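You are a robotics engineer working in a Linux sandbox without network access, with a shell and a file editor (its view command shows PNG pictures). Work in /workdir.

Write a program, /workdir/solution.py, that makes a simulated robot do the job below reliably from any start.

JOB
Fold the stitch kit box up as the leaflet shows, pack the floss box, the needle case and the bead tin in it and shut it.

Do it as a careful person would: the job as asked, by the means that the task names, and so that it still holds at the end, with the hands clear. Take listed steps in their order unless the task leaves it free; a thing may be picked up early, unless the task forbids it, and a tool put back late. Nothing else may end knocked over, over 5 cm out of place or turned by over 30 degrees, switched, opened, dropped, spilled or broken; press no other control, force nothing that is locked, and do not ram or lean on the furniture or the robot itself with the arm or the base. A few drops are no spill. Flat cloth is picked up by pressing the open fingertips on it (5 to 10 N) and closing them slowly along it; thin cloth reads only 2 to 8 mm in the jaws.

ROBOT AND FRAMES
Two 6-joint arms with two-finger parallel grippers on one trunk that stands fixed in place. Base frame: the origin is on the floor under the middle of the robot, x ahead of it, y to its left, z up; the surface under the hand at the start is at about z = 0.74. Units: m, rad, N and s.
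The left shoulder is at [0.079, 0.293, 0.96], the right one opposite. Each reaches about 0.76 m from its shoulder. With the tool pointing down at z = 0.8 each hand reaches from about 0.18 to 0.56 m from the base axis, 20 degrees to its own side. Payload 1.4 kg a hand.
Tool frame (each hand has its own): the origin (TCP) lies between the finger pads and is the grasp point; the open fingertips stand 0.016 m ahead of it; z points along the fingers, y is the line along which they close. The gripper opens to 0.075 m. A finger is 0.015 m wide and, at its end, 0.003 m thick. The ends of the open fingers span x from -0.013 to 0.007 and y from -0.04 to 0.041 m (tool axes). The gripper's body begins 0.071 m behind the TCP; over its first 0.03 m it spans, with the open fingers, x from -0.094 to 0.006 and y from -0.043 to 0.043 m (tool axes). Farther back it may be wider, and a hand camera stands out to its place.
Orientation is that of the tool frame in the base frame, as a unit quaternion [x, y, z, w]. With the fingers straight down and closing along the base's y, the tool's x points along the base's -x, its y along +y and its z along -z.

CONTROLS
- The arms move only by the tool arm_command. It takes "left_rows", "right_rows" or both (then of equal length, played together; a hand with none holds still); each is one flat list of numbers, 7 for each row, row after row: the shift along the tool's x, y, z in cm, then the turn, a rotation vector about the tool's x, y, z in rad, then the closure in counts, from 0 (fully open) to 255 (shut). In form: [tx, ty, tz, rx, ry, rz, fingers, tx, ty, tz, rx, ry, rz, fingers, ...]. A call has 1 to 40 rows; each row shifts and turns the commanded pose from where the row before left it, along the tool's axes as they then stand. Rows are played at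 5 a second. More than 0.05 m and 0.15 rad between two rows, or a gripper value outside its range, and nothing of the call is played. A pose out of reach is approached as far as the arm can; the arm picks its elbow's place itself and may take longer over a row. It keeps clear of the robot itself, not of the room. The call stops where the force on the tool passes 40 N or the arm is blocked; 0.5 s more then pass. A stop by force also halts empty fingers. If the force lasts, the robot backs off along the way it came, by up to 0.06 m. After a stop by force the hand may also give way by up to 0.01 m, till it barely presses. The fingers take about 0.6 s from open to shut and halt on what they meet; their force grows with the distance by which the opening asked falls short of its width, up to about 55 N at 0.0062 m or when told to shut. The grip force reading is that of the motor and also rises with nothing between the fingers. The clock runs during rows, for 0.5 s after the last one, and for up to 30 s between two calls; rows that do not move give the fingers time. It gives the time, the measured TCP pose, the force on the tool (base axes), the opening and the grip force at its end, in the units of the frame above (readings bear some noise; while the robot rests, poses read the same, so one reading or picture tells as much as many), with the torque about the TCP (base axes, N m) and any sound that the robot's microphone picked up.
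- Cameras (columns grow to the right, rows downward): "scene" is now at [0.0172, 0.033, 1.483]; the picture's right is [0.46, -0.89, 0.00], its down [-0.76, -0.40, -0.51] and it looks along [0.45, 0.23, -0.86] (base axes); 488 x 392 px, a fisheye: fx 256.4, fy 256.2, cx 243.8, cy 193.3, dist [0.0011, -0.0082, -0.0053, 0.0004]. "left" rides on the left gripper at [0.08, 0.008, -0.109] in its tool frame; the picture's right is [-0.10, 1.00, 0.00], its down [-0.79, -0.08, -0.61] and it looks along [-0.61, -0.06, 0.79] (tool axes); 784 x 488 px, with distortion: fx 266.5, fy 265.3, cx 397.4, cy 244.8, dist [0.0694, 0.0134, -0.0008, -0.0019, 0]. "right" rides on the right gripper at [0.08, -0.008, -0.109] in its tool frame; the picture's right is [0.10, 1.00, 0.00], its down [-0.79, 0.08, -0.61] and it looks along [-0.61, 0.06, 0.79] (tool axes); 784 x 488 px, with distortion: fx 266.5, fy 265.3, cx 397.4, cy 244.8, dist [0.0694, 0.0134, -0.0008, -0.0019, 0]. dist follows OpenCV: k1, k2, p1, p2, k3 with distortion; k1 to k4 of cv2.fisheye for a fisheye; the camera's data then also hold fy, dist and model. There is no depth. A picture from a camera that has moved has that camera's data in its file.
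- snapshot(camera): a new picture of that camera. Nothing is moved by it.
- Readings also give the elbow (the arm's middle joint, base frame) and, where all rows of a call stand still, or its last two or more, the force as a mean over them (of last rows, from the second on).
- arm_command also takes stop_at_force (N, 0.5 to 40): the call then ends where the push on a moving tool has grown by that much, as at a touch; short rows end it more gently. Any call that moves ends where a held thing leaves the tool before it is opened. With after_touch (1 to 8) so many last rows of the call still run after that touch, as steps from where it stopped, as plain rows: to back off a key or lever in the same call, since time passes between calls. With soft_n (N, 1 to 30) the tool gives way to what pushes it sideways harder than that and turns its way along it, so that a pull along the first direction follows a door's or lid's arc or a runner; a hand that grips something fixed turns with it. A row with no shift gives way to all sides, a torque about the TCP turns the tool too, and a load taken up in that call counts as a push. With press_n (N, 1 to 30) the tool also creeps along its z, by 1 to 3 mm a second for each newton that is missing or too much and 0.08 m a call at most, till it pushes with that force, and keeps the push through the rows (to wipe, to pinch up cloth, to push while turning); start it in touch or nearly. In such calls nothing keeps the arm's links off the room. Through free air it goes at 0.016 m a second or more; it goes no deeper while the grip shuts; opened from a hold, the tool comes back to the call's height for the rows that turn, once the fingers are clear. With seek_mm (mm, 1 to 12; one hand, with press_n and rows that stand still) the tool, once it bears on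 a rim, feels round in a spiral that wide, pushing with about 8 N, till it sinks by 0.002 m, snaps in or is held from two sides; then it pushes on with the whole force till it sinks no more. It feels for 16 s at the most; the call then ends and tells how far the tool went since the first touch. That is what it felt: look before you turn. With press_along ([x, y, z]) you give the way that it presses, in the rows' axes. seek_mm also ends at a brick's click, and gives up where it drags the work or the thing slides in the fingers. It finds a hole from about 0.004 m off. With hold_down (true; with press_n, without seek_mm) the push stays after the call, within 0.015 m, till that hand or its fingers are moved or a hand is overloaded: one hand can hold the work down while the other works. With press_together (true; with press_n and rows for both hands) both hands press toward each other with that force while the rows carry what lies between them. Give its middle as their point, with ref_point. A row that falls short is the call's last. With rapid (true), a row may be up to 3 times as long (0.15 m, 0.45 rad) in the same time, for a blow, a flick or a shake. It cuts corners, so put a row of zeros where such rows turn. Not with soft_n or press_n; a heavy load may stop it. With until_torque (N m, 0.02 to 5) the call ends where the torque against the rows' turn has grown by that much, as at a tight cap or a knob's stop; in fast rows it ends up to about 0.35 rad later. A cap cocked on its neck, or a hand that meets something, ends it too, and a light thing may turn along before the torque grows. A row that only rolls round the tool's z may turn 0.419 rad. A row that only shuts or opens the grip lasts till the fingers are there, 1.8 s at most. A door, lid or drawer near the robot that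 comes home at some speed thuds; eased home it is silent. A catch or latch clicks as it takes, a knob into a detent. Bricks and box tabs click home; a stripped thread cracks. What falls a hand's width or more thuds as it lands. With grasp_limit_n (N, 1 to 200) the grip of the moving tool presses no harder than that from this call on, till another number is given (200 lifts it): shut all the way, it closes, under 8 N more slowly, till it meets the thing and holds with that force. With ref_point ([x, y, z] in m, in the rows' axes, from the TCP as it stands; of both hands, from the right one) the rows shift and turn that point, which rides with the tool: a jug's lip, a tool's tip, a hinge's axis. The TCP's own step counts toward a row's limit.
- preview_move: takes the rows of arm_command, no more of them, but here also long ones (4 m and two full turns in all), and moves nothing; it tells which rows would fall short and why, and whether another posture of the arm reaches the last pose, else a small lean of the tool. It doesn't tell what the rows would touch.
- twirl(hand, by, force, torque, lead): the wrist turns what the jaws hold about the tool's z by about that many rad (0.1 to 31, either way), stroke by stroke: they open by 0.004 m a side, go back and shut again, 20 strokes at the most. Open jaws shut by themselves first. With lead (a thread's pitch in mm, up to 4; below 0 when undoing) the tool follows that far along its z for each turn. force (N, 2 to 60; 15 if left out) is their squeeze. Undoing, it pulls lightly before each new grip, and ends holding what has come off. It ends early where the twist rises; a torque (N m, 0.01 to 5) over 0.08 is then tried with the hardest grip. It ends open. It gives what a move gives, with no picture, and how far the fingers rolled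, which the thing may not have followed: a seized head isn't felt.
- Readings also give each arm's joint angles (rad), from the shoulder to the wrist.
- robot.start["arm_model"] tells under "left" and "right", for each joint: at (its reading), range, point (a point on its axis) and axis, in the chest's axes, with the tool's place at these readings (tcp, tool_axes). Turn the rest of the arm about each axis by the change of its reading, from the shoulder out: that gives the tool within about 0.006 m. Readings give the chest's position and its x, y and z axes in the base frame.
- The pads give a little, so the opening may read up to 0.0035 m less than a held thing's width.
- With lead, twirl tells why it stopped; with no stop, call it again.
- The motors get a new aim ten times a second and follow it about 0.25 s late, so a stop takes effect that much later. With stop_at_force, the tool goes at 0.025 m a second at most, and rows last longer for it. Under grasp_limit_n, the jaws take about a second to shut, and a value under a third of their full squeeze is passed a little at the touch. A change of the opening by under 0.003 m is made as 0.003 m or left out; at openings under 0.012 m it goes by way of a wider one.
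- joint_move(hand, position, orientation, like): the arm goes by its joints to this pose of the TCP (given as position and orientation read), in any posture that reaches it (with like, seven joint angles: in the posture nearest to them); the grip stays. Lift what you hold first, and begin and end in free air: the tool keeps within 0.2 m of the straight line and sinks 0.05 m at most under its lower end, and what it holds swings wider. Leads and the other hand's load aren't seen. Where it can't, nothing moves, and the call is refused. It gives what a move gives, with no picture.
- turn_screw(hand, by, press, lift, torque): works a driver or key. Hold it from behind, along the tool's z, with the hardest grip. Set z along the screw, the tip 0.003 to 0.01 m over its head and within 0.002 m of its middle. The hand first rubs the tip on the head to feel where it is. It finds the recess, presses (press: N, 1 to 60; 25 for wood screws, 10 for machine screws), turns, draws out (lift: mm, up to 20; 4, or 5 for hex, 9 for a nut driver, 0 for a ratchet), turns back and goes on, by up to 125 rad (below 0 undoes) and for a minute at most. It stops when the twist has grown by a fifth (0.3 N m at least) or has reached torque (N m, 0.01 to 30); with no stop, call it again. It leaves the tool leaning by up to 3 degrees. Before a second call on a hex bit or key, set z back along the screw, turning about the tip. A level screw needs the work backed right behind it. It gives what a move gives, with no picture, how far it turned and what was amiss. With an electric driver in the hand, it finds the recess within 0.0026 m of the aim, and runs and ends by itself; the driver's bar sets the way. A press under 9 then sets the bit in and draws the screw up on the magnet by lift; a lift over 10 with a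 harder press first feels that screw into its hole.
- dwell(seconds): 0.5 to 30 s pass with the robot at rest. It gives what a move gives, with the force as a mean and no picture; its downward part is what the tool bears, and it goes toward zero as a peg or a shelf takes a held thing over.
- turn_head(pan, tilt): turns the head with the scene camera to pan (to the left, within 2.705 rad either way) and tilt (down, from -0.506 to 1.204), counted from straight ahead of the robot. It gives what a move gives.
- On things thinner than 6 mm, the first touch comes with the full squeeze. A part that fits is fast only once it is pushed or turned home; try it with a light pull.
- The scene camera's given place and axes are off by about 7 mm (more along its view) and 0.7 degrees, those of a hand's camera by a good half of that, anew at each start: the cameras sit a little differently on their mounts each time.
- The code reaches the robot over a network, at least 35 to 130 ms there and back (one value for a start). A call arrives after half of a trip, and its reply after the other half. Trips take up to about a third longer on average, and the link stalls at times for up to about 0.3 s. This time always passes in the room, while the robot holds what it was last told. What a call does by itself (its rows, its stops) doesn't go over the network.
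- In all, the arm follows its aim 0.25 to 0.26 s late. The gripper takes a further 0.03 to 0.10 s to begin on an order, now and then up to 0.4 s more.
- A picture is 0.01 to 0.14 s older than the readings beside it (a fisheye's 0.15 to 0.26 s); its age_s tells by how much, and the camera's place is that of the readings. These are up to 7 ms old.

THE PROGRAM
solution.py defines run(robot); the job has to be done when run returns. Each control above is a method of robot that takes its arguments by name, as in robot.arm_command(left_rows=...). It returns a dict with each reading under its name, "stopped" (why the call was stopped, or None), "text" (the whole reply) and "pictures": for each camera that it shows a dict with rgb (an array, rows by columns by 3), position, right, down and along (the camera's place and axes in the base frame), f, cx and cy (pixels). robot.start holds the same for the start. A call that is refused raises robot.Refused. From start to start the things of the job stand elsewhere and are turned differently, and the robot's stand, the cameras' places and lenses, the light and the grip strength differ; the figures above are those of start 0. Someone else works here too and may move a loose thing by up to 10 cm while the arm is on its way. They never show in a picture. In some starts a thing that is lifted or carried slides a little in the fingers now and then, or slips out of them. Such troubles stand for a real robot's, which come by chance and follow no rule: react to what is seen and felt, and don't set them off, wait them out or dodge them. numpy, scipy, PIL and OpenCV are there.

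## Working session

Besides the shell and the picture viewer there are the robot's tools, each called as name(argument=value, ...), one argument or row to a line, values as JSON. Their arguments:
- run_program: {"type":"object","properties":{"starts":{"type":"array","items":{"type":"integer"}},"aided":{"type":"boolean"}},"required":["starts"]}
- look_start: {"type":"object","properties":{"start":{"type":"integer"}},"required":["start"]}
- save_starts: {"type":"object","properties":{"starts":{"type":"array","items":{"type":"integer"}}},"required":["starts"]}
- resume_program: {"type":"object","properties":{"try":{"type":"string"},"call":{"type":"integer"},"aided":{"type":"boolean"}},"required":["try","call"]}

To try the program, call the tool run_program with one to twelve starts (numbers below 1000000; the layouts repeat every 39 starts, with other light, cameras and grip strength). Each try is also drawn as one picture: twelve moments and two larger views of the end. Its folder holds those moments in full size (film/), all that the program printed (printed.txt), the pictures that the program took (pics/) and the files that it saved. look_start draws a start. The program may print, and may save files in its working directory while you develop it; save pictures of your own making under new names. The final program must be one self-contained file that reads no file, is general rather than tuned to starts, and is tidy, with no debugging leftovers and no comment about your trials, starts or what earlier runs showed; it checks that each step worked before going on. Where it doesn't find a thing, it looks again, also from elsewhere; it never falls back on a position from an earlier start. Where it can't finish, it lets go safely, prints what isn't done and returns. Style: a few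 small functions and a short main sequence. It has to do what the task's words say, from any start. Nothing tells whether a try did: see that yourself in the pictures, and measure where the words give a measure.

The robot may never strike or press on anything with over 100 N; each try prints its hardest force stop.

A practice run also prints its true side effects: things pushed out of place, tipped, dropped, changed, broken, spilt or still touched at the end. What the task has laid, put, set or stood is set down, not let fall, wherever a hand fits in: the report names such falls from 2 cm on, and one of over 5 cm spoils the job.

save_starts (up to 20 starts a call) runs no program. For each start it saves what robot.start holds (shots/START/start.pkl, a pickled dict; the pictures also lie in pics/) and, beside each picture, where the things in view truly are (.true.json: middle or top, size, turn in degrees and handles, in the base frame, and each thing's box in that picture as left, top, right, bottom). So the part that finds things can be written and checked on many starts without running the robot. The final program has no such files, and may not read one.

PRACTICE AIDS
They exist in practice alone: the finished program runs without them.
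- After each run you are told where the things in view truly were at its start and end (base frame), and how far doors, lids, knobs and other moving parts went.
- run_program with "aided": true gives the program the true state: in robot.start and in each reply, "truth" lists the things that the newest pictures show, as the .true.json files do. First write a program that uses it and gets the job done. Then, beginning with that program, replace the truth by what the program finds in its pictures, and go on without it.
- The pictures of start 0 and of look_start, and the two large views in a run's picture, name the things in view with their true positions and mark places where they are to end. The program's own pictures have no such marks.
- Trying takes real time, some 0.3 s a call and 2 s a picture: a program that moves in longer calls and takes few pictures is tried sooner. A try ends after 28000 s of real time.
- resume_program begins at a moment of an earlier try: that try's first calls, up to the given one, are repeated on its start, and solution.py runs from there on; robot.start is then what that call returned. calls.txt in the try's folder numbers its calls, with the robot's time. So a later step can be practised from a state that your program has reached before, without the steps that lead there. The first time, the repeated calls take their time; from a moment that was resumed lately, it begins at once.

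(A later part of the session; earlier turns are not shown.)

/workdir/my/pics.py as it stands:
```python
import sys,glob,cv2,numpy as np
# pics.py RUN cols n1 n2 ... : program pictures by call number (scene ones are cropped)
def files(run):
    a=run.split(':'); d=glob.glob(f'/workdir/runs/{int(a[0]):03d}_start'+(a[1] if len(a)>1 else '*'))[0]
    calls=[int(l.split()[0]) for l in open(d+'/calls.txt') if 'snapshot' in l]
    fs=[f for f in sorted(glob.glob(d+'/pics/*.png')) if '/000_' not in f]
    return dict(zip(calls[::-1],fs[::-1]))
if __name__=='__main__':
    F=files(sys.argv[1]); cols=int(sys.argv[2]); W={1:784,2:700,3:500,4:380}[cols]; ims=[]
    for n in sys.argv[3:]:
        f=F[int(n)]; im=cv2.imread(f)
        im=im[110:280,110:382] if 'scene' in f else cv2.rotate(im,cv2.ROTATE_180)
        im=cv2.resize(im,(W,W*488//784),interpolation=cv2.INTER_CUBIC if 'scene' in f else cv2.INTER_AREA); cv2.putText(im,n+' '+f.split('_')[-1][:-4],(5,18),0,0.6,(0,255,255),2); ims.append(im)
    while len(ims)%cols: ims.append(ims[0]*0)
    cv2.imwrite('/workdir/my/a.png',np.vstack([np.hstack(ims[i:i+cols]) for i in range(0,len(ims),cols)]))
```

```bash
cd /workdir; cat src/c_arm.py; sed -n 1,60p runs/081_start1036/log.txt | cut -c1-220; ls runs/081_start1036 runs/081_start1036/film
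```

```text
# ---------------------------------------------------------------- the arms
TIP = frame(p=(0, 0, 16))
JOINTS = [0, 1, 3, 4, 5, 6]
STIFFNESS = np.array([72, 72, 72, 9, 9, 9]) * 1000.0  # of the joints, in N mm / rad
MOST_LAG = 112  # the arm counts as blocked when it trails its command by much more


def rotvec(R):
    return Rotation.from_matrix(R).as_rotvec()


def turned(vector):
    return Rotation.from_rotvec(vector).as_matrix()


def pose(tip, along=-Z, closing=Y):
    """A fingertip pose from the way the fingers point and the line on which they close."""
    z = unit(along)
    y = unit(closing - z * (z @ closing))
    return frame(np.column_stack([np.cross(y, z), y, z]), tip)


def displaced(T, error):
    return frame(turned(np.radians(error[3:])) @ T[:3, :3], T[:3, 3] + error[:3])


def blend(A, B, share):
    return frame(turned(share * rotvec(B[:3, :3] @ A[:3, :3].T)) @ A[:3, :3], A[:3, 3] + share * (B[:3, 3] - A[:3, 3]))


def between(start, goal, speed, turn):
    """Even steps from one state to another; a state gives each hand's (command, gap)."""
    legs = [(hand, *start[hand], *goal[hand]) for hand in goal]
    count = max(max(np.linalg.norm(B[:3, 3] - A[:3, 3]) / speed, np.degrees(np.linalg.norm(rotvec(A[:3, :3].T @ B[:3, :3]))) / turn)
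                for _, A, _, B, _ in legs)
    return [{hand: (blend(A, B, share), a + share * (b - a)) for hand, A, a, B, b in legs}
            for share in np.linspace(0, 1, max(1, int(np.ceil(count))) + 1)[1:]]


class Hand:
    """One arm. Its poses are those of the point between the fingertips."""

    def __init__(self, name, start):
        self.name = name
        self.side = 1 if name == 'left' else -1
        model = start['arm_model'][name]
        chest = np.array(start['chest position']) * 1000 - TABLE_Z * Z
        self.rest = np.array(model['at'])[JOINTS]
        self.limits = np.array(model['range'])[JOINTS]
        self.pivots = np.array(model['point'])[JOINTS] * 1000 + chest
        self.axes = np.array([unit(model['axis'][j]) for j in JOINTS])
        self.home = frame(Rotation.from_matrix(np.transpose(model['tool_axes'])).as_matrix(), np.array(model['tcp']) * 1000 + chest) @ TIP
        self.offsets = np.zeros(6)  # a shift, and the angles by which the wrist's joints are misread
        self.learnt = []  # the offsets found at each look
        self.mount = np.zeros(3)
        self.note(start)
        self.aim = self.read
        self.adrift = False  # whether the command is known only roughly
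        self.gap = 75.0

    def note(self, reply):
        n = self.name
        self.read = frame(Rotation.from_quat(reply[n + '_orientation']).as_matrix(), np.array(reply[n + '_position']) * 1000 - TABLE_Z * Z) @ TIP
        self.joints = np.array(reply[n + '_joint angles'])[JOINTS]
        self.force = np.array(reply[n + '_ft_force'])
        self.width = reply[n + '_grip_width'] * 1000

    def rows(self, steps):
        """The rows that take the command through these (pose, gap) steps."""
        rows = []
        for T, self.gap in steps:
            step = TIP @ np.linalg.inv(self.aim) @ T @ np.linalg.inv(TIP)
            rows += [*step[:3, 3] / 10, *rotvec(step[:3, :3]), np.clip(255 * (1 - self.gap / 75), 0, 255)]
            self.aim = T
        return [float(value) for value in rows]

    def effect(self, joints):
        """How each of the offsets shifts and turns the fingertips."""
        J = self.forward(joints)[1][:, 3:]
        return np.hstack([np.eye(6)[:, :3], np.vstack([np.radians(J[:3]), J[3:]])])

    def learn(self, error):
        """Take in by how much a picture shows the fingertips shifted and turned from their reading."""
        self.offsets = np.linalg.solve(self.effect(self.joints), error)
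        self.learnt.append(self.offsets)

    def usual_error(self):
        """Fall back on the error that all looks so far lead one to expect in this posture."""
        effect = self.effect(self.joints)
        error = np.median([effect @ offsets for offsets in self.learnt or [self.offsets]], 0)
        self.offsets = np.linalg.solve(effect, error)
        return error

    def true(self):
        return displaced(self.read, self.effect(self.joints) @ self.offsets)

    def tip(self):
        return self.true()[:3, 3]

    def away(self, point):
        """The level way from the shoulder to a point."""
        return np.array([*np.subtract(point[:2], self.pivots[0, :2]), 0])

    def forward(self, joints):
        """The pose at these joint angles, and its Jacobian."""
        T, pivots, axes = np.eye(4), [], []
        for pivot, axis, angle in zip(self.pivots, self.axes, joints - self.rest):
            pivots.append(apply(T, pivot))
            axes.append(T[:3, :3] @ axis)
            T = T @ about(turned(axis * angle), pivot)
        T = T @ self.home
        return T, np.vstack([np.cross(axes, T[:3, 3] - pivots).T, np.transpose(axes)])

    def solve(self, target):
        """Joint angles for a pose, and the mm by which they miss it. Its place counts most."""
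        joints, weight = np.array([0.5 * -self.side, 0.9, 1.1, 0.6, 1.57, 0]), np.array([1, 1, 1, 40, 40, 40])
        low, high = self.limits.T + [[0.07, 0.07, 0.42, 0.07, 0.07, 0.07], [-0.07] * 6]
        for _ in range(60):
            T, J = self.forward(joints)
            miss = weight * np.r_[target[:3, 3] - T[:3, 3], rotvec(target[:3, :3] @ T[:3, :3].T)]
            J = J * weight[:, None]
            J[:, np.where(miss @ J < 0, joints <= low, joints >= high)] = 0
            step = np.linalg.solve(J.T @ J + (100 * np.linalg.norm(miss) + 1) * np.eye(6), miss @ J)
            if abs(step).max() < 2e-4:
                break
            joints = np.clip(joints + step / max(1, abs(step).max() / 0.4), low, high)
        return joints, np.linalg.norm(miss)

    def nearest(self, target):
        """The pose itself or, where a joint would come to its end, that place with the hand leaning."""
        joints, miss = self.solve(target)
        return target if miss < 0.1 else self.forward(joints)[0]

    def reaches(self, target):
        """Whether a pose is within the joints' ranges, with the camera clear of the trunk."""
        joints, miss = self.solve(target)
        return miss < 1 and abs(joints[:, None] - self.limits).min() > 0.13 and apply(target, (105, 0, -125))[0] > 172

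    def aim_for(self, target, push=None):
        """The command that brings the fingertips to a true pose while they push with a force."""
        target = displaced(target, -self.effect(self.solve(target)[0]) @ self.offsets)
        if push is None:
            return target
        joints = self.solve(target)[0]
        T, J = self.forward(joints)
        bend = J[:3].T @ push / STIFFNESS
        return target @ np.linalg.inv(T) @ self.forward(joints + bend / max(1, np.linalg.norm(J[:3] @ bend) / MOST_LAG))[0]


class Rig:
    """The robot with its two hands and its cameras."""

    def __init__(self, robot):
        self.robot = robot
        self.left, self.right = self.hands = [Hand(name, robot.start) for name in ('left', 'right')]
        self.head_error = None
        self.whites = {}  # the table's colour in each camera's first picture
        self.clicks = 0
        self.swaying = False  # the soft arms swing on for a while after a move, unseen by their readings

    def note(self, reply):
        for hand in self.hands:
            hand.note(reply)
        self.clicks += ''.join(re.findall(r'heard:.*', reply['text'])).count('click')
        return reply

    def dwell(self, seconds):
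        self.note(self.robot.dwell(seconds=seconds))
        self.swaying = False

    def play(self, paths, speed=30, turn=7, wait=0, laden=False, **options):
        """Move hands together through lists of (command, gap of the fingers), by at most
        `speed` mm and `turn` degrees a row, and then keep still for `wait` rows."""
        state = {hand: (hand.aim, hand.gap) for hand in self.hands}
        plan = [state]
        for i in range(max(map(len, paths.values()))):
            goal = {**state, **{hand: path[min(i, len(path) - 1)] for hand, path in paths.items()}}
            for row in between(state, goal, speed, turn):
                plan += between(plan[-1], {**row, **{hand: (hand.nearest(row[hand][0]), row[hand][1]) for hand in paths}}, 46, 8.3)
            state = goal
        state, plan = plan[0], plan[1:] + plan[-1:] * wait
        moving, breaks, self.swaying = list(paths), 0, True
        while plan:
            rows = {hand.name + '_rows': hand.rows([row[hand] for row in plan[:40]]) for hand in moving}
            reply = self.note(self.robot.arm_command(**rows, **options))
            short = dict(re.findall(r'(left|right) hand out of reach.*?short by ([\d.]+) m', reply['text']))
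            if not reply['stopped'] and not short:
                state, plan = plan[:40][-1], plan[40:]
                continue
            row = re.search(r'row (\d+)', reply['text'])
            last = int(row[1]) - 1 if row else len(plan[:40]) - 1
            for hand in self.hands:
                hand.aim, hand.gap = plan[last][hand]
                if reply['stopped']:
                    hand.aim, hand.adrift = hand.read, False
                elif hand.name in short:
                    back = ([state] + plan)[last][hand][0][:3, 3] - hand.aim[:3, 3]
                    hand.aim = frame(p=back * 1000 * float(short[hand.name]) / (np.linalg.norm(back) + 0.1)) @ hand.aim
                    hand.adrift = True
            # Card that springs from between the fingers stops a call too, which does no harm.
            check(not reply['stopped'] or 'left the tool' in reply['stopped'] and not laden, reply['stopped'])
            check(breaks < 7, 'a hand cannot get there')
            state, rest = {hand: (hand.aim, hand.gap) for hand in self.hands}, plan[last + bool(short):]
            plan = rest and between(state, rest[0], 15, turn) + rest[1:]
            moving, breaks = self.hands, breaks + 1

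    def realign(self, hand):
        """In free air, make the command exact again after a move has fallen short."""
        T = hand.aim @ np.linalg.inv(TIP)
        self.note(self.robot.joint_move(hand=hand.name, position=((T[:3, 3] + TABLE_Z * Z) / 1000).tolist(),
                                        orientation=Rotation.from_matrix(T[:3, :3]).as_quat().tolist(), like=np.insert(hand.joints, 2, 0).tolist()))
        hand.adrift = False

    def view(self, hand=None):
        """A new picture from a hand's camera, or from the head's."""
        name = hand.name if hand else 'scene'
        if hand and self.swaying:
            self.dwell(1.6)
        view = View(self.robot.snapshot(camera=name)['pictures'][name], hand and hand.read[:3, 3], self.whites.get(name, 0))
        self.whites.setdefault(name, view.white)
        if hand:
            view.read[:3, 3] += hand.read[:3, :3] @ hand.mount
            view.prior = view.error = hand.usual_error()
            if len(hand.learnt) > 1:
                view.spread = np.array([5, 5, 5, 1.5, 1.5, 1.5])
        elif self.head_error is not None:
            view.prior = view.error = self.head_error
            view.spread = view.spread / 20
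        return view

    def find_mount(self, hand):
        """Learn how a camera sits on its hand from where it sees the open fingertips."""
        view = self.view(hand)
        view.error = np.zeros(6)
        corners = np.array([(7, -39.3, -1), (7, 39.3, -1)])
        finger = (view.light < 0.36) & (np.ptp(view.rgb, axis=2) < 0.06)
        rays = []
        for x, y in view.project(apply(hand.read, corners))[0].astype(int):
            labels = cv2.connectedComponents(finger[y - 30:y + 30, x - 30:x + 30].astype(np.uint8))[1]
            if not labels[-1].any():
                return False
            rows, columns = np.nonzero(labels == np.bincount(labels[-1][labels[-1] > 0]).argmax())
            pixel = np.array([columns[rows < rows.min() + 3].mean() + x - 30, rows.min() + y - 30.5])
            rays.append(hand.read[:3, :3].T @ view.read[:3, :3] @ [*(pixel - view.centre) / view.f, 1])
        depths, miss = np.linalg.lstsq(np.column_stack([-rays[0], rays[1]]), corners[1] - corners[0], rcond=None)[:2]
        shift = corners.mean(0) - depths @ rays / 2 - apply(np.linalg.inv(hand.read), view.read[:3, 3])
        if miss[0] > 9 or np.linalg.norm(shift) > 20:
            return False
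        hand.mount = hand.mount + shift
        return True
===== 0 look over the table
  3 look n440 [519.5 185.9  25.3] share 1.01 h[ 1 -2  0  0  0  0] m0.01 | box[513. 204.   1.] 26 t0
 10 look n736 [513.5 198.6  25.7]  h[ 0  3 -2  0  0  0] m0.02 l[ 4 -5  1  2 -1 -2] m0.01 r[-3 -2 -3  0  3 -2] m0.01 | box[513. 204.   1.] 26 t0
    note edges 282 -474 mounts [ 4.3  2.3 -5.3] [-0.6 -0.7  1.4]
##### 0 call 10 t10 True box[513. 204.   1.] 26 t0
===== 1 make room
 12 found f[566.2 -54.8 -26.2] n[341.9 -77.1  88.6] b[ 368.9 -224.3    0.9] |  f[565 -49  10]-24 n[343 -73   8]-90 b[ 371 -221    9]-1
 15 hover [ 367.1 -220.9  119. ] lean 0 |  f[565 -49  10]-24 n[343 -73   8]-90 b[ 371 -221    9]-1
 16 grasped   t25 r[ 367.4 -223.8    3.3] F[-1  0  0] w43 |  f[565 -49  10]-24 n[343 -73   8]-90 b[ 372 -224    9]-1
 20 down      t32 r[-406.3 -440.2    3.5] F[-1 -1 -1] w43 |  f[565 -49  10]-24 n[343 -73   8]-90 b[ 346 -367    9]-28
 23 found f[565.9 -54.9 -26.7] n[341.4 -77.5  90.8] b[ 343.4 -370.2   67.6] |  f[565 -49  10]-24 n[343 -73   8]-90 b[ 346 -367    9]-28
 26 hover [337.9 -72.6  89.5] lean 0 |  f[565 -49  10]-24 n[343 -73   8]-90 b[ 346 -367    9]-28
 27 grasped   t49 r[339.5 -77.2   3.3] F[0 0 1] w31 |  f[565 -49  10]-24 n[342 -73   9]-89 b[ 346 -367    9]-28
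 31 down      t58 r[-253.1 -514.1    4.5] F[-1  0 -3] w31 |  f[565 -49  10]-24 n[ 517 -367    8]-8 b[ 346 -367    9]-28
 34 found f[566.2 -55.3 -25.3] n[ 516.2 -371.5   -6.4] b[ 343.4 -370.1   67.1] |  f[565 -49  10]-24 n[ 517 -367    8]-8 b[ 346 -367    9]-28
 37 hover [564.2 -46.2 -24.6] lean 24 |  f[565 -49  10]-24 n[ 517 -367    8]-8 b[ 346 -367    9]-28
 38 grasped   t76 r[563.7 -51.    3.6] F[ 3  2 -1] w41 |  f[563 -52  10]-24 n[ 517 -367    8]-8 b[ 346 -367    9]-28
 42 down      t85 r[-281.5 -401.2    2.8] F[ 0  0 -2] w41 |  f[ 438 -279   11]4 n[ 517 -367    8]-8 b[ 346 -367    9]-28
 45 found f[ 438.1 -283.8    4. ] n[ 516.5 -371.5   -6.8] b[ 343.  -369.7    1.4] |  f[ 438 -279   10]4 n[ 517 -367    8]-8 b[ 346 -367    9]-28
##### 1 call 45 t90 True box[513. 204.   1.] 26 t0
===== 2 fold up the left side
 49 look n144 [514.6 199.2  25.7]  l[ 3 -6 -1  2 -1 -2] m0.00 | box[513. 204.   1.] 26 t0
 50 dragged   t104 l[-12.1  33.6   4.1] F[-2  0 -5] | box[408.  13.   1.] 29 t0
 52 look n392 [407.7   8.4  29.6] share 0.94 | box[408.  13.   1.] 29 t0
 55 look n182 [409.4   8.5  29.2]  l[ 4 -6 -2  2 -1 -2] m0.00 | box[408.  13.   1.] 29 t0
   >>56 stopped in row 22 (right hand): the force on the tool passed its limit at 40 N (the readings are from after the stop); the commanded pose is now the measured one
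Setback (fold up the left side): stopped in row 22 (right hand): the force on the tool passed its limit at 40 N (the readings are from after the stop); the commanded pose is now the measured one
 60 look n62 [405.5 -26.7  64.4] share 0.66 | box[387.  -5.   2.] 79 t0
 63 look n33 [404.4 -27.3  65. ]  l[ 5 -6  0  1 -2 -2] m0.10 | box[387.  -5.   2.] 79 t0
 64 dragged   t133 l[110.3  60.6   4.4] F[ 0  6 -6] r[-161.   -73.7   -4.6] F[ 12   0 -16] | box[378.  -1.   2.] 87 t0 LID-1
 66 look n305 [379.4  -4.4  86.2] share 0.68 | box[378.  -1.   2.] 87 t0 LID-1
 69 look n151 [378.9  -6.7  86.8]  l[ 4 -6 -1  1 -1 -2] m0.00 | box[378.  -1.   2.] 87 t0 LID-1
 70 dragged   t141 l[109.4  89.2   4. ] F[ 0 -3 -5] r[-113.6  -99.4    2.3] F[ 1 -5 -3] | box[404.   2.   2.] 90 t0 LID-1
 72 look n319 [405.9  -1.9  90.1] share 0.78 | box[405.   2.   2.] 91 t0 LID-1
 76 look n140 [406.7  -5.8  90.4]  l[ 5 -6 -3  1 -2 -2] m0.00 | box[405.   2.   2.] 91 t0 LID-1
 80 look n128 [405.9  -1.3  89.9]  r[ -2 -10  -1  -1   3  -2] m0.00 | box[405.   2.   1.] 91 t0 LID-1
 81 in        t161 r[-102.6    3.2    0.8] F[13 -3 -6] w60 l[18.4 -1.   1.2] F[ -7   0 -21] | box[405.   2.   1.] 91 t0 LID-1
 83 up 53     t167 r[-86.7   2.9  37. ] F[12 -2 -4] w60 l[18.5 -1.   1.2] F[ -7   0 -21] | box[405.   2.   1.] 91 t0 LID-1 LS48
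 86 under     t175 r[-129.3    2.3    4.7] F[ 4  3 -1] | box[405.   2.   1.] 91 t0 LID-1 LS20
 87 over 20 2 t176 r[-125.5    1.7   14.5] F[3 0 2] | box[405.   2.   1.] 91 t0 LID-1 LS32
 88 over 42 3 t178 r[-116.5    2.    25.2] F[6 2 0] | box[405.   2.   1.] 91 t0 LID-1 LS48
 89 over 67 4 t179 r[-103.5    1.5   33.9] F[5 3 1] | box[405.   2.   1.] 91 t0 LID-1 LS69
 90 over 97 4 t180 r[-85.3   1.5  35.4] F[ 5 -1  0] | box[405.   2.   1.] 91 t0 LID-1 LS99
 91 over 127 4 t182 r[-68.4   1.7  30.1] F[ 4 -2 -2] | box[405.   2.   1.] 91 t0 LID-1 LS127
 92 over 141 4 t183 r[-62.4   2.   23.8] F[ 7 -5 -9] | box[405.   2.   1.] 91 t0 LID-1 LS138 LFE-7 LBE-7
 93 over 144 6 t184 r[-61.5   2.2  21.7] F[  7  -2 -10] | box[405.   2.   1.] 91 t0 LID-1 LS142 LFE-15 LBE-15
 94 over 147 8 t186 r[-61.1   2.2  20.2] F[  6   0 -12] | box[405.   2.   1.] 91 t0 LID-1 LS144 LFE-19 LBE-19
 95 over 149 10 t187 r[-60.4   2.6  18.8] F[  6  -1 -11] | box[405.   2.   1.] 91 t0 LID-1 LS145 LFE-25 LBE-25
 96 over 151 12 t188 r[-59.8   2.5  18.1] F[  7   0 -14] | box[405.   2.   1.] 91 t0 LID-1 LS147 LFE-29 LBE-29
103 look n459 [405.9  -2.6  90.6]  LS89 l[ 4 -3 -3  1 -2 -2] m0.00 r[-1 -6 -2  0  4 -1] m0.02 | box[405.   2.   2.] 91 t0 LID-1 LS88 LFE-17 LBE-17
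##### 2 call 103 t201 True box[405.   2.   2.] 91 t0 LID-1 LS88 LFE-17 LBE-17
===== 3 fold up the right side
107 look n104 [405.9  -0.6  90. ]  r[ -1 -11  -5  -1   3  -1] m0.01 | box[405.   2.   2.] 91 t0 LID-1 LS88 LFE-17 LBE-17
111 look n131 [406.8  -3.7  90.4]  l[ 4 -5 -2  1 -1 -3] m0.00 | box[405.   2.   1.] 91 t0 LID-1 LS88 LFE-17 LBE-17
112 in        t220 l[93.4 -1.1  2. ] F[-12  -4  -2] w61 r[-25.4   3.9  -1.1] F[  7   0 -20] | box[405.   2.   1.] 91 t0 LID-1? LS88 LFE-17 LBE-17
114 up 45     t226 l[81.8 -0.9 32.7] F[-11   0  -2] w61 r[-25.7   3.9  -1.2] F[  6   1 -19] | box[405.   2.   1.] 91 t0 LID-1 LS88 LFE-17 LBE-17 RS40
117 under     t233 l[123.2  -3.6   5.6] F[-5  3  1] | box[405.   2.   1.] 91 t0 LID-1 LS88 LFE-17 LBE-17 RS16
118 over 19 2 t235 l[120.3  -3.9  15.1] F[-5  6  3] | box[405.   2.   1.] 91 t0 LID-1 LS88 LFE-17 LBE-17 RS27
119 over 36 3 t236 l[113.2  -3.4  25.3] F[-7 -1  2] | box[405.   2.   1.] 91 t0 LID-1 LS88 LFE-17 LBE-17 RS42
120 over 71 5 t238 l[94.3 -3.3 37.8] F[-5 -4  0] | box[405.   1.   1.] 91 t0 LID-1 LS88 LFE-17 LBE-17 RS72
runs/081_start1036:
calls.txt
film
film.png
fit003.jpg
fit008.jpg
fit009.jpg
fit010.jpg
fit049.jpg
fit052.jpg
fit055.jpg
fit060.jpg
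fit063.jpg
fit066.jpg
fit069.jpg
fit072.jpg
fit076.jpg
fit080.jpg
fit101.jpg
fit102.jpg
fit103.jpg
fit107.jpg
fit111.jpg
fit132.jpg
fit133.jpg
fit134.jpg
fit138.jpg
fit143.jpg
fit144.jpg
fit147.jpg
fit151.jpg
fit156.jpg
fit157.jpg
fit161.jpg
fit165.jpg
fit170.jpg
fit171.jpg
fit176.jpg
fit180.jpg
fit195.jpg
fit196.jpg
fit197.jpg
fit211.jpg
fit216.jpg
fit220.jpg
fit225.jpg
fit226.jpg
fit230.jpg
fit234.jpg
fit239.jpg
fit240.jpg
fit245.jpg
fit250.jpg
fit251.jpg
fit258.jpg
fit259.jpg
fit260.jpg
fit261.jpg
fit262.jpg
fit267.jpg
fit268.jpg
fit274.jpg
fit275.jpg
fit280.jpg
fit281.jpg
fit287.jpg
fit288.jpg
fit293.jpg
fit294.jpg
fit300.jpg
fit301.jpg
fit314.jpg
fit320.jpg
fit330.jpg
fit336.jpg
fit346.jpg
fit352.jpg
fit355.jpg
fit359.jpg
fit360.jpg
fit377.jpg
fit378.jpg
log.txt
pics
printed.txt
s0.pkl
s1.pkl
s10.pkl
s11.pkl
s12.pkl
s13.pkl
s14.pkl
s15.pkl
s16.pkl
s2.pkl
s3.pkl
s4.pkl
s5.pkl
s6.pkl
s7.pkl
s8.pkl
s9.pkl
solution.py

runs/081_start1036/film:
00_0s.png
01_37s.png
02_104s.png
03_143s.png
04_225s.png
05_328s.png
06_473s.png
07_551s.png
08_590s.png
09_641s.png
10_786s.png
11_830s.png
```

```bash
cd /workdir; python3 my/pics.py 081:1036 2 55 60 2>&1 | tail -3; ls runs/081_start1036/pics | sed -n 1,60p | tr '\n' ' '; cat src/dbg.py | head -90; grep -l "force on" runs/0[67]*/log.txt runs/0[67]*/printed.txt | head -30
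```

```text
000_left.json 000_left.png 000_right.json 000_right.png 000_scene.json 000_scene.png 003_scene.json 003_scene.png 007_left.json 007_left.png 008_right.json 008_right.png 009_scene.json 009_scene.png 010_left.json 010_left.png 011_right.json 011_right.png 013_scene.json 013_scene.png 016_right.json 016_right.png 027_scene.json 027_scene.png 031_right.json 031_right.png 042_scene.json 042_scene.png 046_right.json 046_right.png 057_scene.json 057_scene.png 062_left.json 062_left.png 066_scene.json 066_scene.png 069_left.json 069_left.png 076_scene.json 076_scene.png 079_left.json 079_left.png 083_scene.json 083_scene.png 086_left.json 086_left.png 090_scene.json 090_scene.png 094_left.json 094_left.png 099_right.json 099_right.png 123_scene.json 123_scene.png 125_left.json 125_left.png 126_right.json 126_right.png 130_right.json 130_right.png 

TRUE_NAMES = {'front': 'front wall', 'top': 'wall top', 'inner': 'inner wall', 'back': 'back wall', 'lid': 'lid', 'flap': 'lid flap'}
for _s, _n in ((-1, 'left'), (1, 'right')):
    TRUE_NAMES.update({('side', _s): _n + ' side', ('front ear', _s): _n + ' front ear', ('back ear', _s): _n + ' back ear', ('wing', _s): _n + ' lid wing'})
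SHORT = {k: ''.join(w[0] for w in v.split()).upper() for k, v in TRUE_NAMES.items()}
SHORT['base'] = 'T'; SHORT['lid'] = 'LID'; SHORT['flap'] = 'FL'
np.set_printoptions(precision=1, suppress=True, linewidth=200)


def overlay(view, box):
    im = np.clip(view.rgb[:, :, ::-1] * 210, 0, 255).astype(np.uint8).copy()
    for name, T in box.frames().items():
        pts = np.array([(*p, CARD) for p in PANELS[name][3]])
        for a, b in zip(pts, np.roll(pts, -1, 0)):
            px, q = view.project(apply(T, a + (b - a) * np.linspace(0, 1, 12)[:, None]))
            px = px[q[:, 2] > 15]
            if len(px) > 1:
                cv2.polylines(im, [(px * 16).astype(np.int32)], False, (0, 255, 0), 1, cv2.LINE_AA, 4)
    return im


class Spy:
    """Wraps the robot: keeps the truth, prints odd lines."""
    def __init__(self, robot):
        self._r = robot; self.start = robot.start; self.Refused = robot.Refused; self.truth = {}; self.n = 0; self.t = 0; self.note(robot.start)
    def note(self, r):
        for t in r.get('truth', []): self.truth[t['name']] = t
        self.seen = {t['name'] for t in r.get('truth', [])}; self.t = r.get('time_s', self.t)
    def __getattr__(self, k):
        f = getattr(self._r, k)
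        def call(**kw):
            r = f(**kw); self.n += 1; self.note(r); self.last = r
            if k == 'snapshot': self.pic = self.n
            if k not in ('snapshot', 'preview_move'):
                odd = [l for l in r['text'].split('\n') if not l.startswith(('left_', 'right_', 'time_s', 'chest', 'head', 'left joints', 'right joints', 'truth', 'stops so far'))]
                if odd: print(f'   >>{self.n}', ' | '.join(odd)[:300])
            return r
        return call
    def state(self):
        self.locked = self.truth.get('stitch kit box back wall', {'now': 0})['now'] > 5
        if 'stitch kit box' not in self.truth: return ''
        b = self.truth['stitch kit box']; o = f"box{np.array(b['centre']) * 1000 - [0, 0, 740]} {b['yaw']:.0f} t{b['tilt']:.0f}"
        for k, n in TRUE_NAMES.items():
            t = self.truth.get('stitch kit box ' + n)
            if t and abs(t['now']) > 0.9 and not (self.locked and k not in ('back', 'lid', 'flap') and k[0] != 'wing' and abs(t['now'] - 90) < 5): o += f" {SHORT[k]}{t['now']:.{int(k in ('front', 'top', 'inner'))}f}" + ('' if t['name'] in self.seen else '?')
        return o
    def things(self):
        B = np.linalg.inv(flat_frame(*self.box().place)) if 'stitch kit box' in self.truth else None; o = ''
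        for n in ('floss box', 'needle case', 'bead tin'):
            t = self.truth.get(n)
            if not t: continue
            p = np.array(t['centre']) * 1000 - [0, 0, 740]; yaw = t['yaw']; tag = ''
            if B is not None and abs(apply(B, p)[:2]).max() < 100: p = apply(B, p); yaw -= self.box().place[2]; tag = 'uv'
            o += f" {n[0]}{tag}{p.round().astype(int)}{wrap(2 * yaw) / 2:.0f}" + (f"t{t['tilt']:.0f}" if t['tilt'] > 2 else '') + ('' if n in self.seen else '?')
        return o
    def box(self):
        b = self.truth['stitch kit box']; B = Box([b['centre'][0] * 1000, b['centre'][1] * 1000, b['yaw']])
        for k, n in TRUE_NAMES.items(): B.folds[k] = self.truth.get('stitch kit box ' + n, {'now': 0})['now']
        return B


def show(job, tag, *hands, world=False, snap=False):
    spy = job.rig.robot
    if snap and SNAP: spy.snapshot(camera='scene')
    o = f'{spy.n:3d} {tag:9s} t{spy.t:.0f}'
    B = np.linalg.inv(flat_frame(*spy.box().place)) if 'stitch kit box' in spy.truth and not world else np.eye(4)
    for h in hands:
        o += f" {h.name[0]}{apply(B, h.tip())} F{(B[:3, :3] @ -h.force).round().astype(int)}" + (f" w{h.width:.0f}" if h.width > 1 else '')
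    print(o, '|', spy.things() if world or tag == 'down' else spy.state())


def note(*a):
    print('    note', *a)


def show_items(job, tag, view):
    spy = job.rig.robot
    print(f'{spy.n:3d} {tag}', *[f'{i.name[0]}{i.place}' for i in job.items if tag == 'found'], '|', spy.things())


def seen(job, cameras, views, support, loose, extra=''):
    spy = job.rig.robot; o = f'{spy.n:3d} look n{support} {job.box.place} {extra}'
    for k in loose or {}: o += f' {SHORT[k]}{job.box.folds[k]:.0f}'
    for i, (h, v) in enumerate(zip(cameras, views)):
        if h or job.rig.head_error is None: o += f" {h.name[0] if h else 'h'}{v.error.round().astype(int)} m{job.box.missing(v):.2f}"
        im = overlay(v, job.box)
        cv2.imwrite(f'fit{spy.n - len(views) + 1 + i:03d}.jpg', cv2.rotate(im, cv2.ROTATE_180) if h else im[170:620, 128:848])
    print(o, '|', spy.state())
runs/061_start28/log.txt
runs/062_start27/log.txt
runs/066_start1/log.txt
runs/070_start1/log.txt
runs/075_start1042/log.txt
runs/074_start1042/printed.txt
runs/076_start1042/printed.txt
```

View /workdir/runs/081_start1036/fit055.jpg

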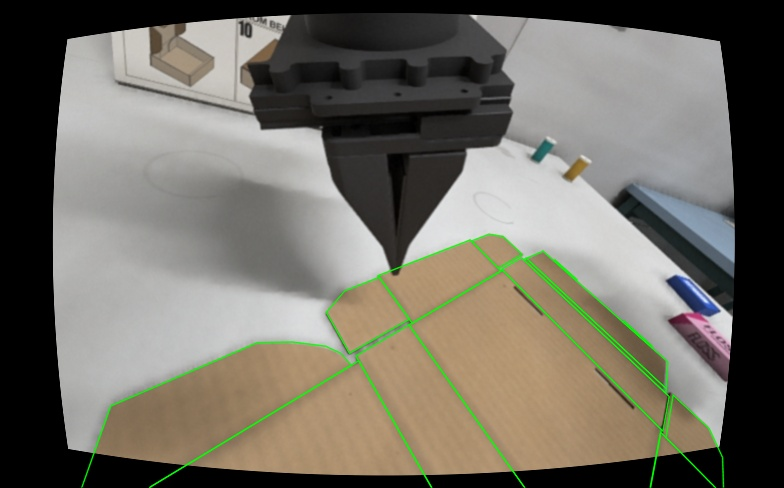

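View /workdir/runs/081_start1036/fit060.jpg

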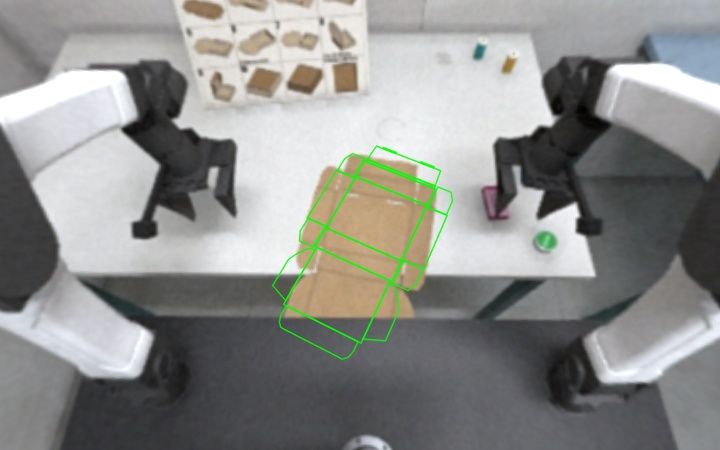

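```bash
cd /workdir; for r in 061_start28 062_start27 066_start1 070_start1; do echo == $r; grep -B3 -m1 "force on" runs/$r/log.txt | cut -c1-200; done; grep -h "dragged" runs/081_start*/log.txt | grep " r\[" | grep " l\[" | cut -c1-150 | head -50
```

```text
== 061_start28
joint move
11.9 None [329.4 -62.1  60.5]
   ["right joints allow a turn about the tool's z of: [1.396, -2.793]"] aim [330. -60.  60.] read [329.7 -61.7  60.7] [-3.3 -1.   0.3]
   ["right joints allow a turn about the tool's z of: [1.396, -2.793]", 'stops so far: 1, the hardest at 40 N', 'stopped in row 7 (right hand): the force on the tool passed its limit at 40 N (the read
== 062_start27
267 hook      t569 r[ -6.7 -93.7  10.6] F[  3 -12   5] w29 l[-7.  40.4 -2.8] F[  2   6 -23] | box[402.  72.   1.] 4 t0 FW90.6 WT58.2 IW121.2 LS88 LFE90 LBE-10 RS89 RFE90 RBE-11
268 hook      t573 r[ -7.3 -92.7   4.6] F[  3  -9 -14] w29 l[-8.  41.5 -3.7] F[  0   5 -24] | box[402.  71.   1.] 4 t0 FW90.6 WT59.7 IW119.7 LS88 LFE90 LBE-10 RS89 RFE90 RBE-11
269 hook      t577 r[ -7.  -88.7   5.1] F[ 0 -3 -6] w28 l[-6.5 39.8 -2.6] F[  2   0 -28] | box[402.  71.   1.] 4 t0 FW90.6 WT59.7 IW119.7 LS88 LFE90 LBE-10 RS89 RFE90 RBE-11
   >>270 stopped in row 8 (left hand): the force on the tool passed its limit at 40 N (the readings are from after the stop); the commanded pose is now the measured one
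== 066_start1
264 slid      t538 l[-83.8  -3.   14.1] F[-1 -1 -4] w2 | box[383.  66.   2.] -1 t0 FW36.2 WT76.6 IW6.6 LS89 LFE85 LBE-23 RS83 RFE79
268 look n292 [387.4  66.9  -0.5]  RS91 LS90 l[ 0  4 -4  2  3  4] m0.01 | box[383.  66.   2.] -1 t0 FW36.2 WT76.6 IW6.6 LS89 LFE85 LBE-23 RS83 RFE79
272 look n81 [384.5  67.8  -0.6]  l[ 3  2  1 -1  3  3] m0.01 | box[383.  66.   2.] -1 t0 FW36.2 WT76.6 IW6.6 LS89 LFE85 LBE-23 RS83 RFE79
   >>274 stopped in row 13 (right hand): the force on the tool passed its limit at 40 N (the readings are from after the stop); the commanded pose is now the measured one
== 070_start1
167 look n151 [400.9  60.8   1.3]  r[ 4 -9 -5 -5  2  1] m0.01 | box[398.  59.   1.] 1 t0 LS89 LFE84 LBE-23 RS82 RFE79
168 in        t321 r[   4.9 -132.1    3.5] F[ 0 10 -6] w60 l[-2.5 30.9 -1. ] F[  1  -6 -19] | box[398.  59.   1.] 1 t0 LS89 LFE84 LBE-23 RS82 RFE79
170 up 32     t328 r[   4.9 -117.1   50.4] F[ 0  8 -2] w60 l[-2.4 31.  -0.9] F[  0  -7 -18] | box[398.  59.   1.] 1 t0 FW9.0 WT24.2 IW14.5 LS89 LFE84 LBE-23 RS82 RFE79
   >>173 stopped in row 12 (right hand): the force on the tool passed its limit at 40 N (the readings are from after the stop); the commanded pose is now the measured one
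 70 dragged   t156 l[ 94.5 112.4   3.4] F[-2  4 -5] r[ -85.7 -132.1    3.9] F[ 5 -9 -7] | box[438.  -6.   1.] 79 t0
 76 dragged   t165 l[109.4  98.8   3.7] F[-1  0 -4] r[-105.1 -105.4    7.7] F[ 0  2 -2] | box[449.  -3.   1.] 90 t0
 65 dragged   t130 l[-111.9   92.5    5.4] F[-2 -1 -4] r[123.3 -97.8   6.9] F[ 1  0 -3] | box[378.   1.   1.] 6 t0
 71 dragged   t142 l[ 86.4 115.7   3.7] F[-4  2 -8] r[ -92.2 -126.2    5.2] F[ 3 -3 -4] | box[384.   6.   1.] 78 t0
 77 dragged   t151 l[109.2  96.9   4.2] F[-1  1 -3] r[-106.9 -110.     5. ] F[ 3 -7 -5] | box[377.   0.   1.] 90 t0
 64 dragged   t133 l[110.3  60.6   4.4] F[ 0  6 -6] r[-161.   -73.7   -4.6] F[ 12   0 -16] | box[378.  -1.   2.] 87 t0 LID-1
 70 dragged   t141 l[109.4  89.2   4. ] F[ 0 -3 -5] r[-113.6  -99.4    2.3] F[ 1 -5 -3] | box[404.   2.   2.] 90 t0 LID-1
 69 dragged   t140 l[101.1 111.    3.5] F[-4  5 -6] r[ -93.1 -125.4    4.8] F[ 2 -2 -4] | box[396.  -4.   2.] 83 t0
 38 dragged   t76 l[ 70.  120.1   4. ] F[-4  3 -4] r[ -95.8 -131.1    6.1] F[ 3 -5 -4] | box[383.  14.   2.] 76 t0 FL-1
 44 dragged   t85 l[ 92.9 106.5   2.5] F[ 0  6 -2] r[-113.5 -109.6    6. ] F[ 3 -6 -7] | box[383.   8.   1.] 87 t0
 56 dragged   t123 l[ 80.1 100.1   4.4] F[-3  2 -3] r[ -82.1 -133.2    3.3] F[  6 -12 -11] | box[414.   5.   2.] 74 t0 LID-1
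 62 dragged   t132 l[104.1  96.3   3.5] F[-3 -6 -6] r[-109.  -106.2    7.8] F[ 1 -5 -5] | box[445.   0.   1.] 90 t0 LID-1
 65 dragged   t136 l[-112.3   88.     4.3] F[-3 -1 -1] r[122.1 -97.5   5.5] F[ 5  1 -5] | box[376.   3.   1.] 5 t0
 71 dragged   t148 l[ 82.2 119.4   2.4] F[-2  3 -3] r[-104.5 -123.     4.8] F[ 3 -1 -4] | box[384.  11.   1.] 80 t0
 77 dragged   t157 l[106.5  98.    2.8] F[-1  4 -3] r[-114.8 -112.6    5.6] F[ 0  4 -2] | box[377.   3.   2.] 90 t0
 49 dragged   t102 l[-118.    79.9    5.8] F[ 0 -3 -5] r[ 118.  -107.9    2. ] F[10  0 -8] | box[381.   7.   1.] 4 t0
 55 dragged   t114 l[ 83.1 124.5   3.7] F[-2  1 -6] r[ -84.8 -128.5    2.4] F[ 5 -3 -5] | box[383.  -1.   1.] 75 t0
 61 dragged   t123 l[105.6 110.    3.1] F[-2  5 -6] r[-105.1 -102.2    3. ] F[ 0  3 -3] | box[384.  -2.   1.] 88 t0
 52 dragged   t109 l[ 83.7 126.3   2.2] F[-4  4 -8] r[ -88.4 -123.3    4.4] F[ 4 -5 -5] | box[384.   3.   1.] 77 t0
 58 dragged   t118 l[104.7 110.3   2.6] F[-3  0 -6] r[-105.6 -112.8    5.2] F[ 2 -2 -3] | box[378.   2.   2.] 88 t0
 49 dragged   t98 l[  55.5 -149.4    2.4] F[ 0  4 -4] r[-92.4 111.7   6.2] F[ 3  3 -9] | box[361. 123.   1.] 107 t0
 62 dragged   t119 l[ 100.4 -105.6    1.9] F[-2 -7 -3] r[-106.4   98.7    4.8] F[ 0  6 -6] | box[378.   1.   1.] 93 t0
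 56 dragged   t119 l[  65.2 -142.2    1.6] F[-1  2 -1] r[-98.9 107.6   5.9] F[ 3  3 -7] | box[367. 126.   1.] 103 t0
 62 dragged   t129 l[  80.9 -101.4    1.9] F[-3 -3 -2] r[-119.6   94.6    4.4] F[-4  1 -6] | box[378.  19.   2.] 93 t0
 68 dragged   t138 l[103.7 -96.6   1.9] F[-2 -2 -3] r[-110.9   93.2    4.1] F[-4  3 -7] | box[380.   3.   1.] 90 t0
 45 dragged   t86 l[-126.   -82.     5.9] F[ 5  3 -3] r[115.4  91.3   6. ] F[ 3 -1 -8] | box[382. 117.   1.] 176 t0
 51 dragged   t99 l[  64.7 -147.7    2.6] F[-1  3 -2] r[-96.9 102.    5.4] F[ 2  3 -7] | box[362. 124.   1.] 103 t0
 57 dragged   t109 l[  81.1 -100.4    3.5] F[-2 -3 -2] r[-119.4   95.9    4.1] F[-4  2 -7] | box[381.  19.   1.] 93 t0
```

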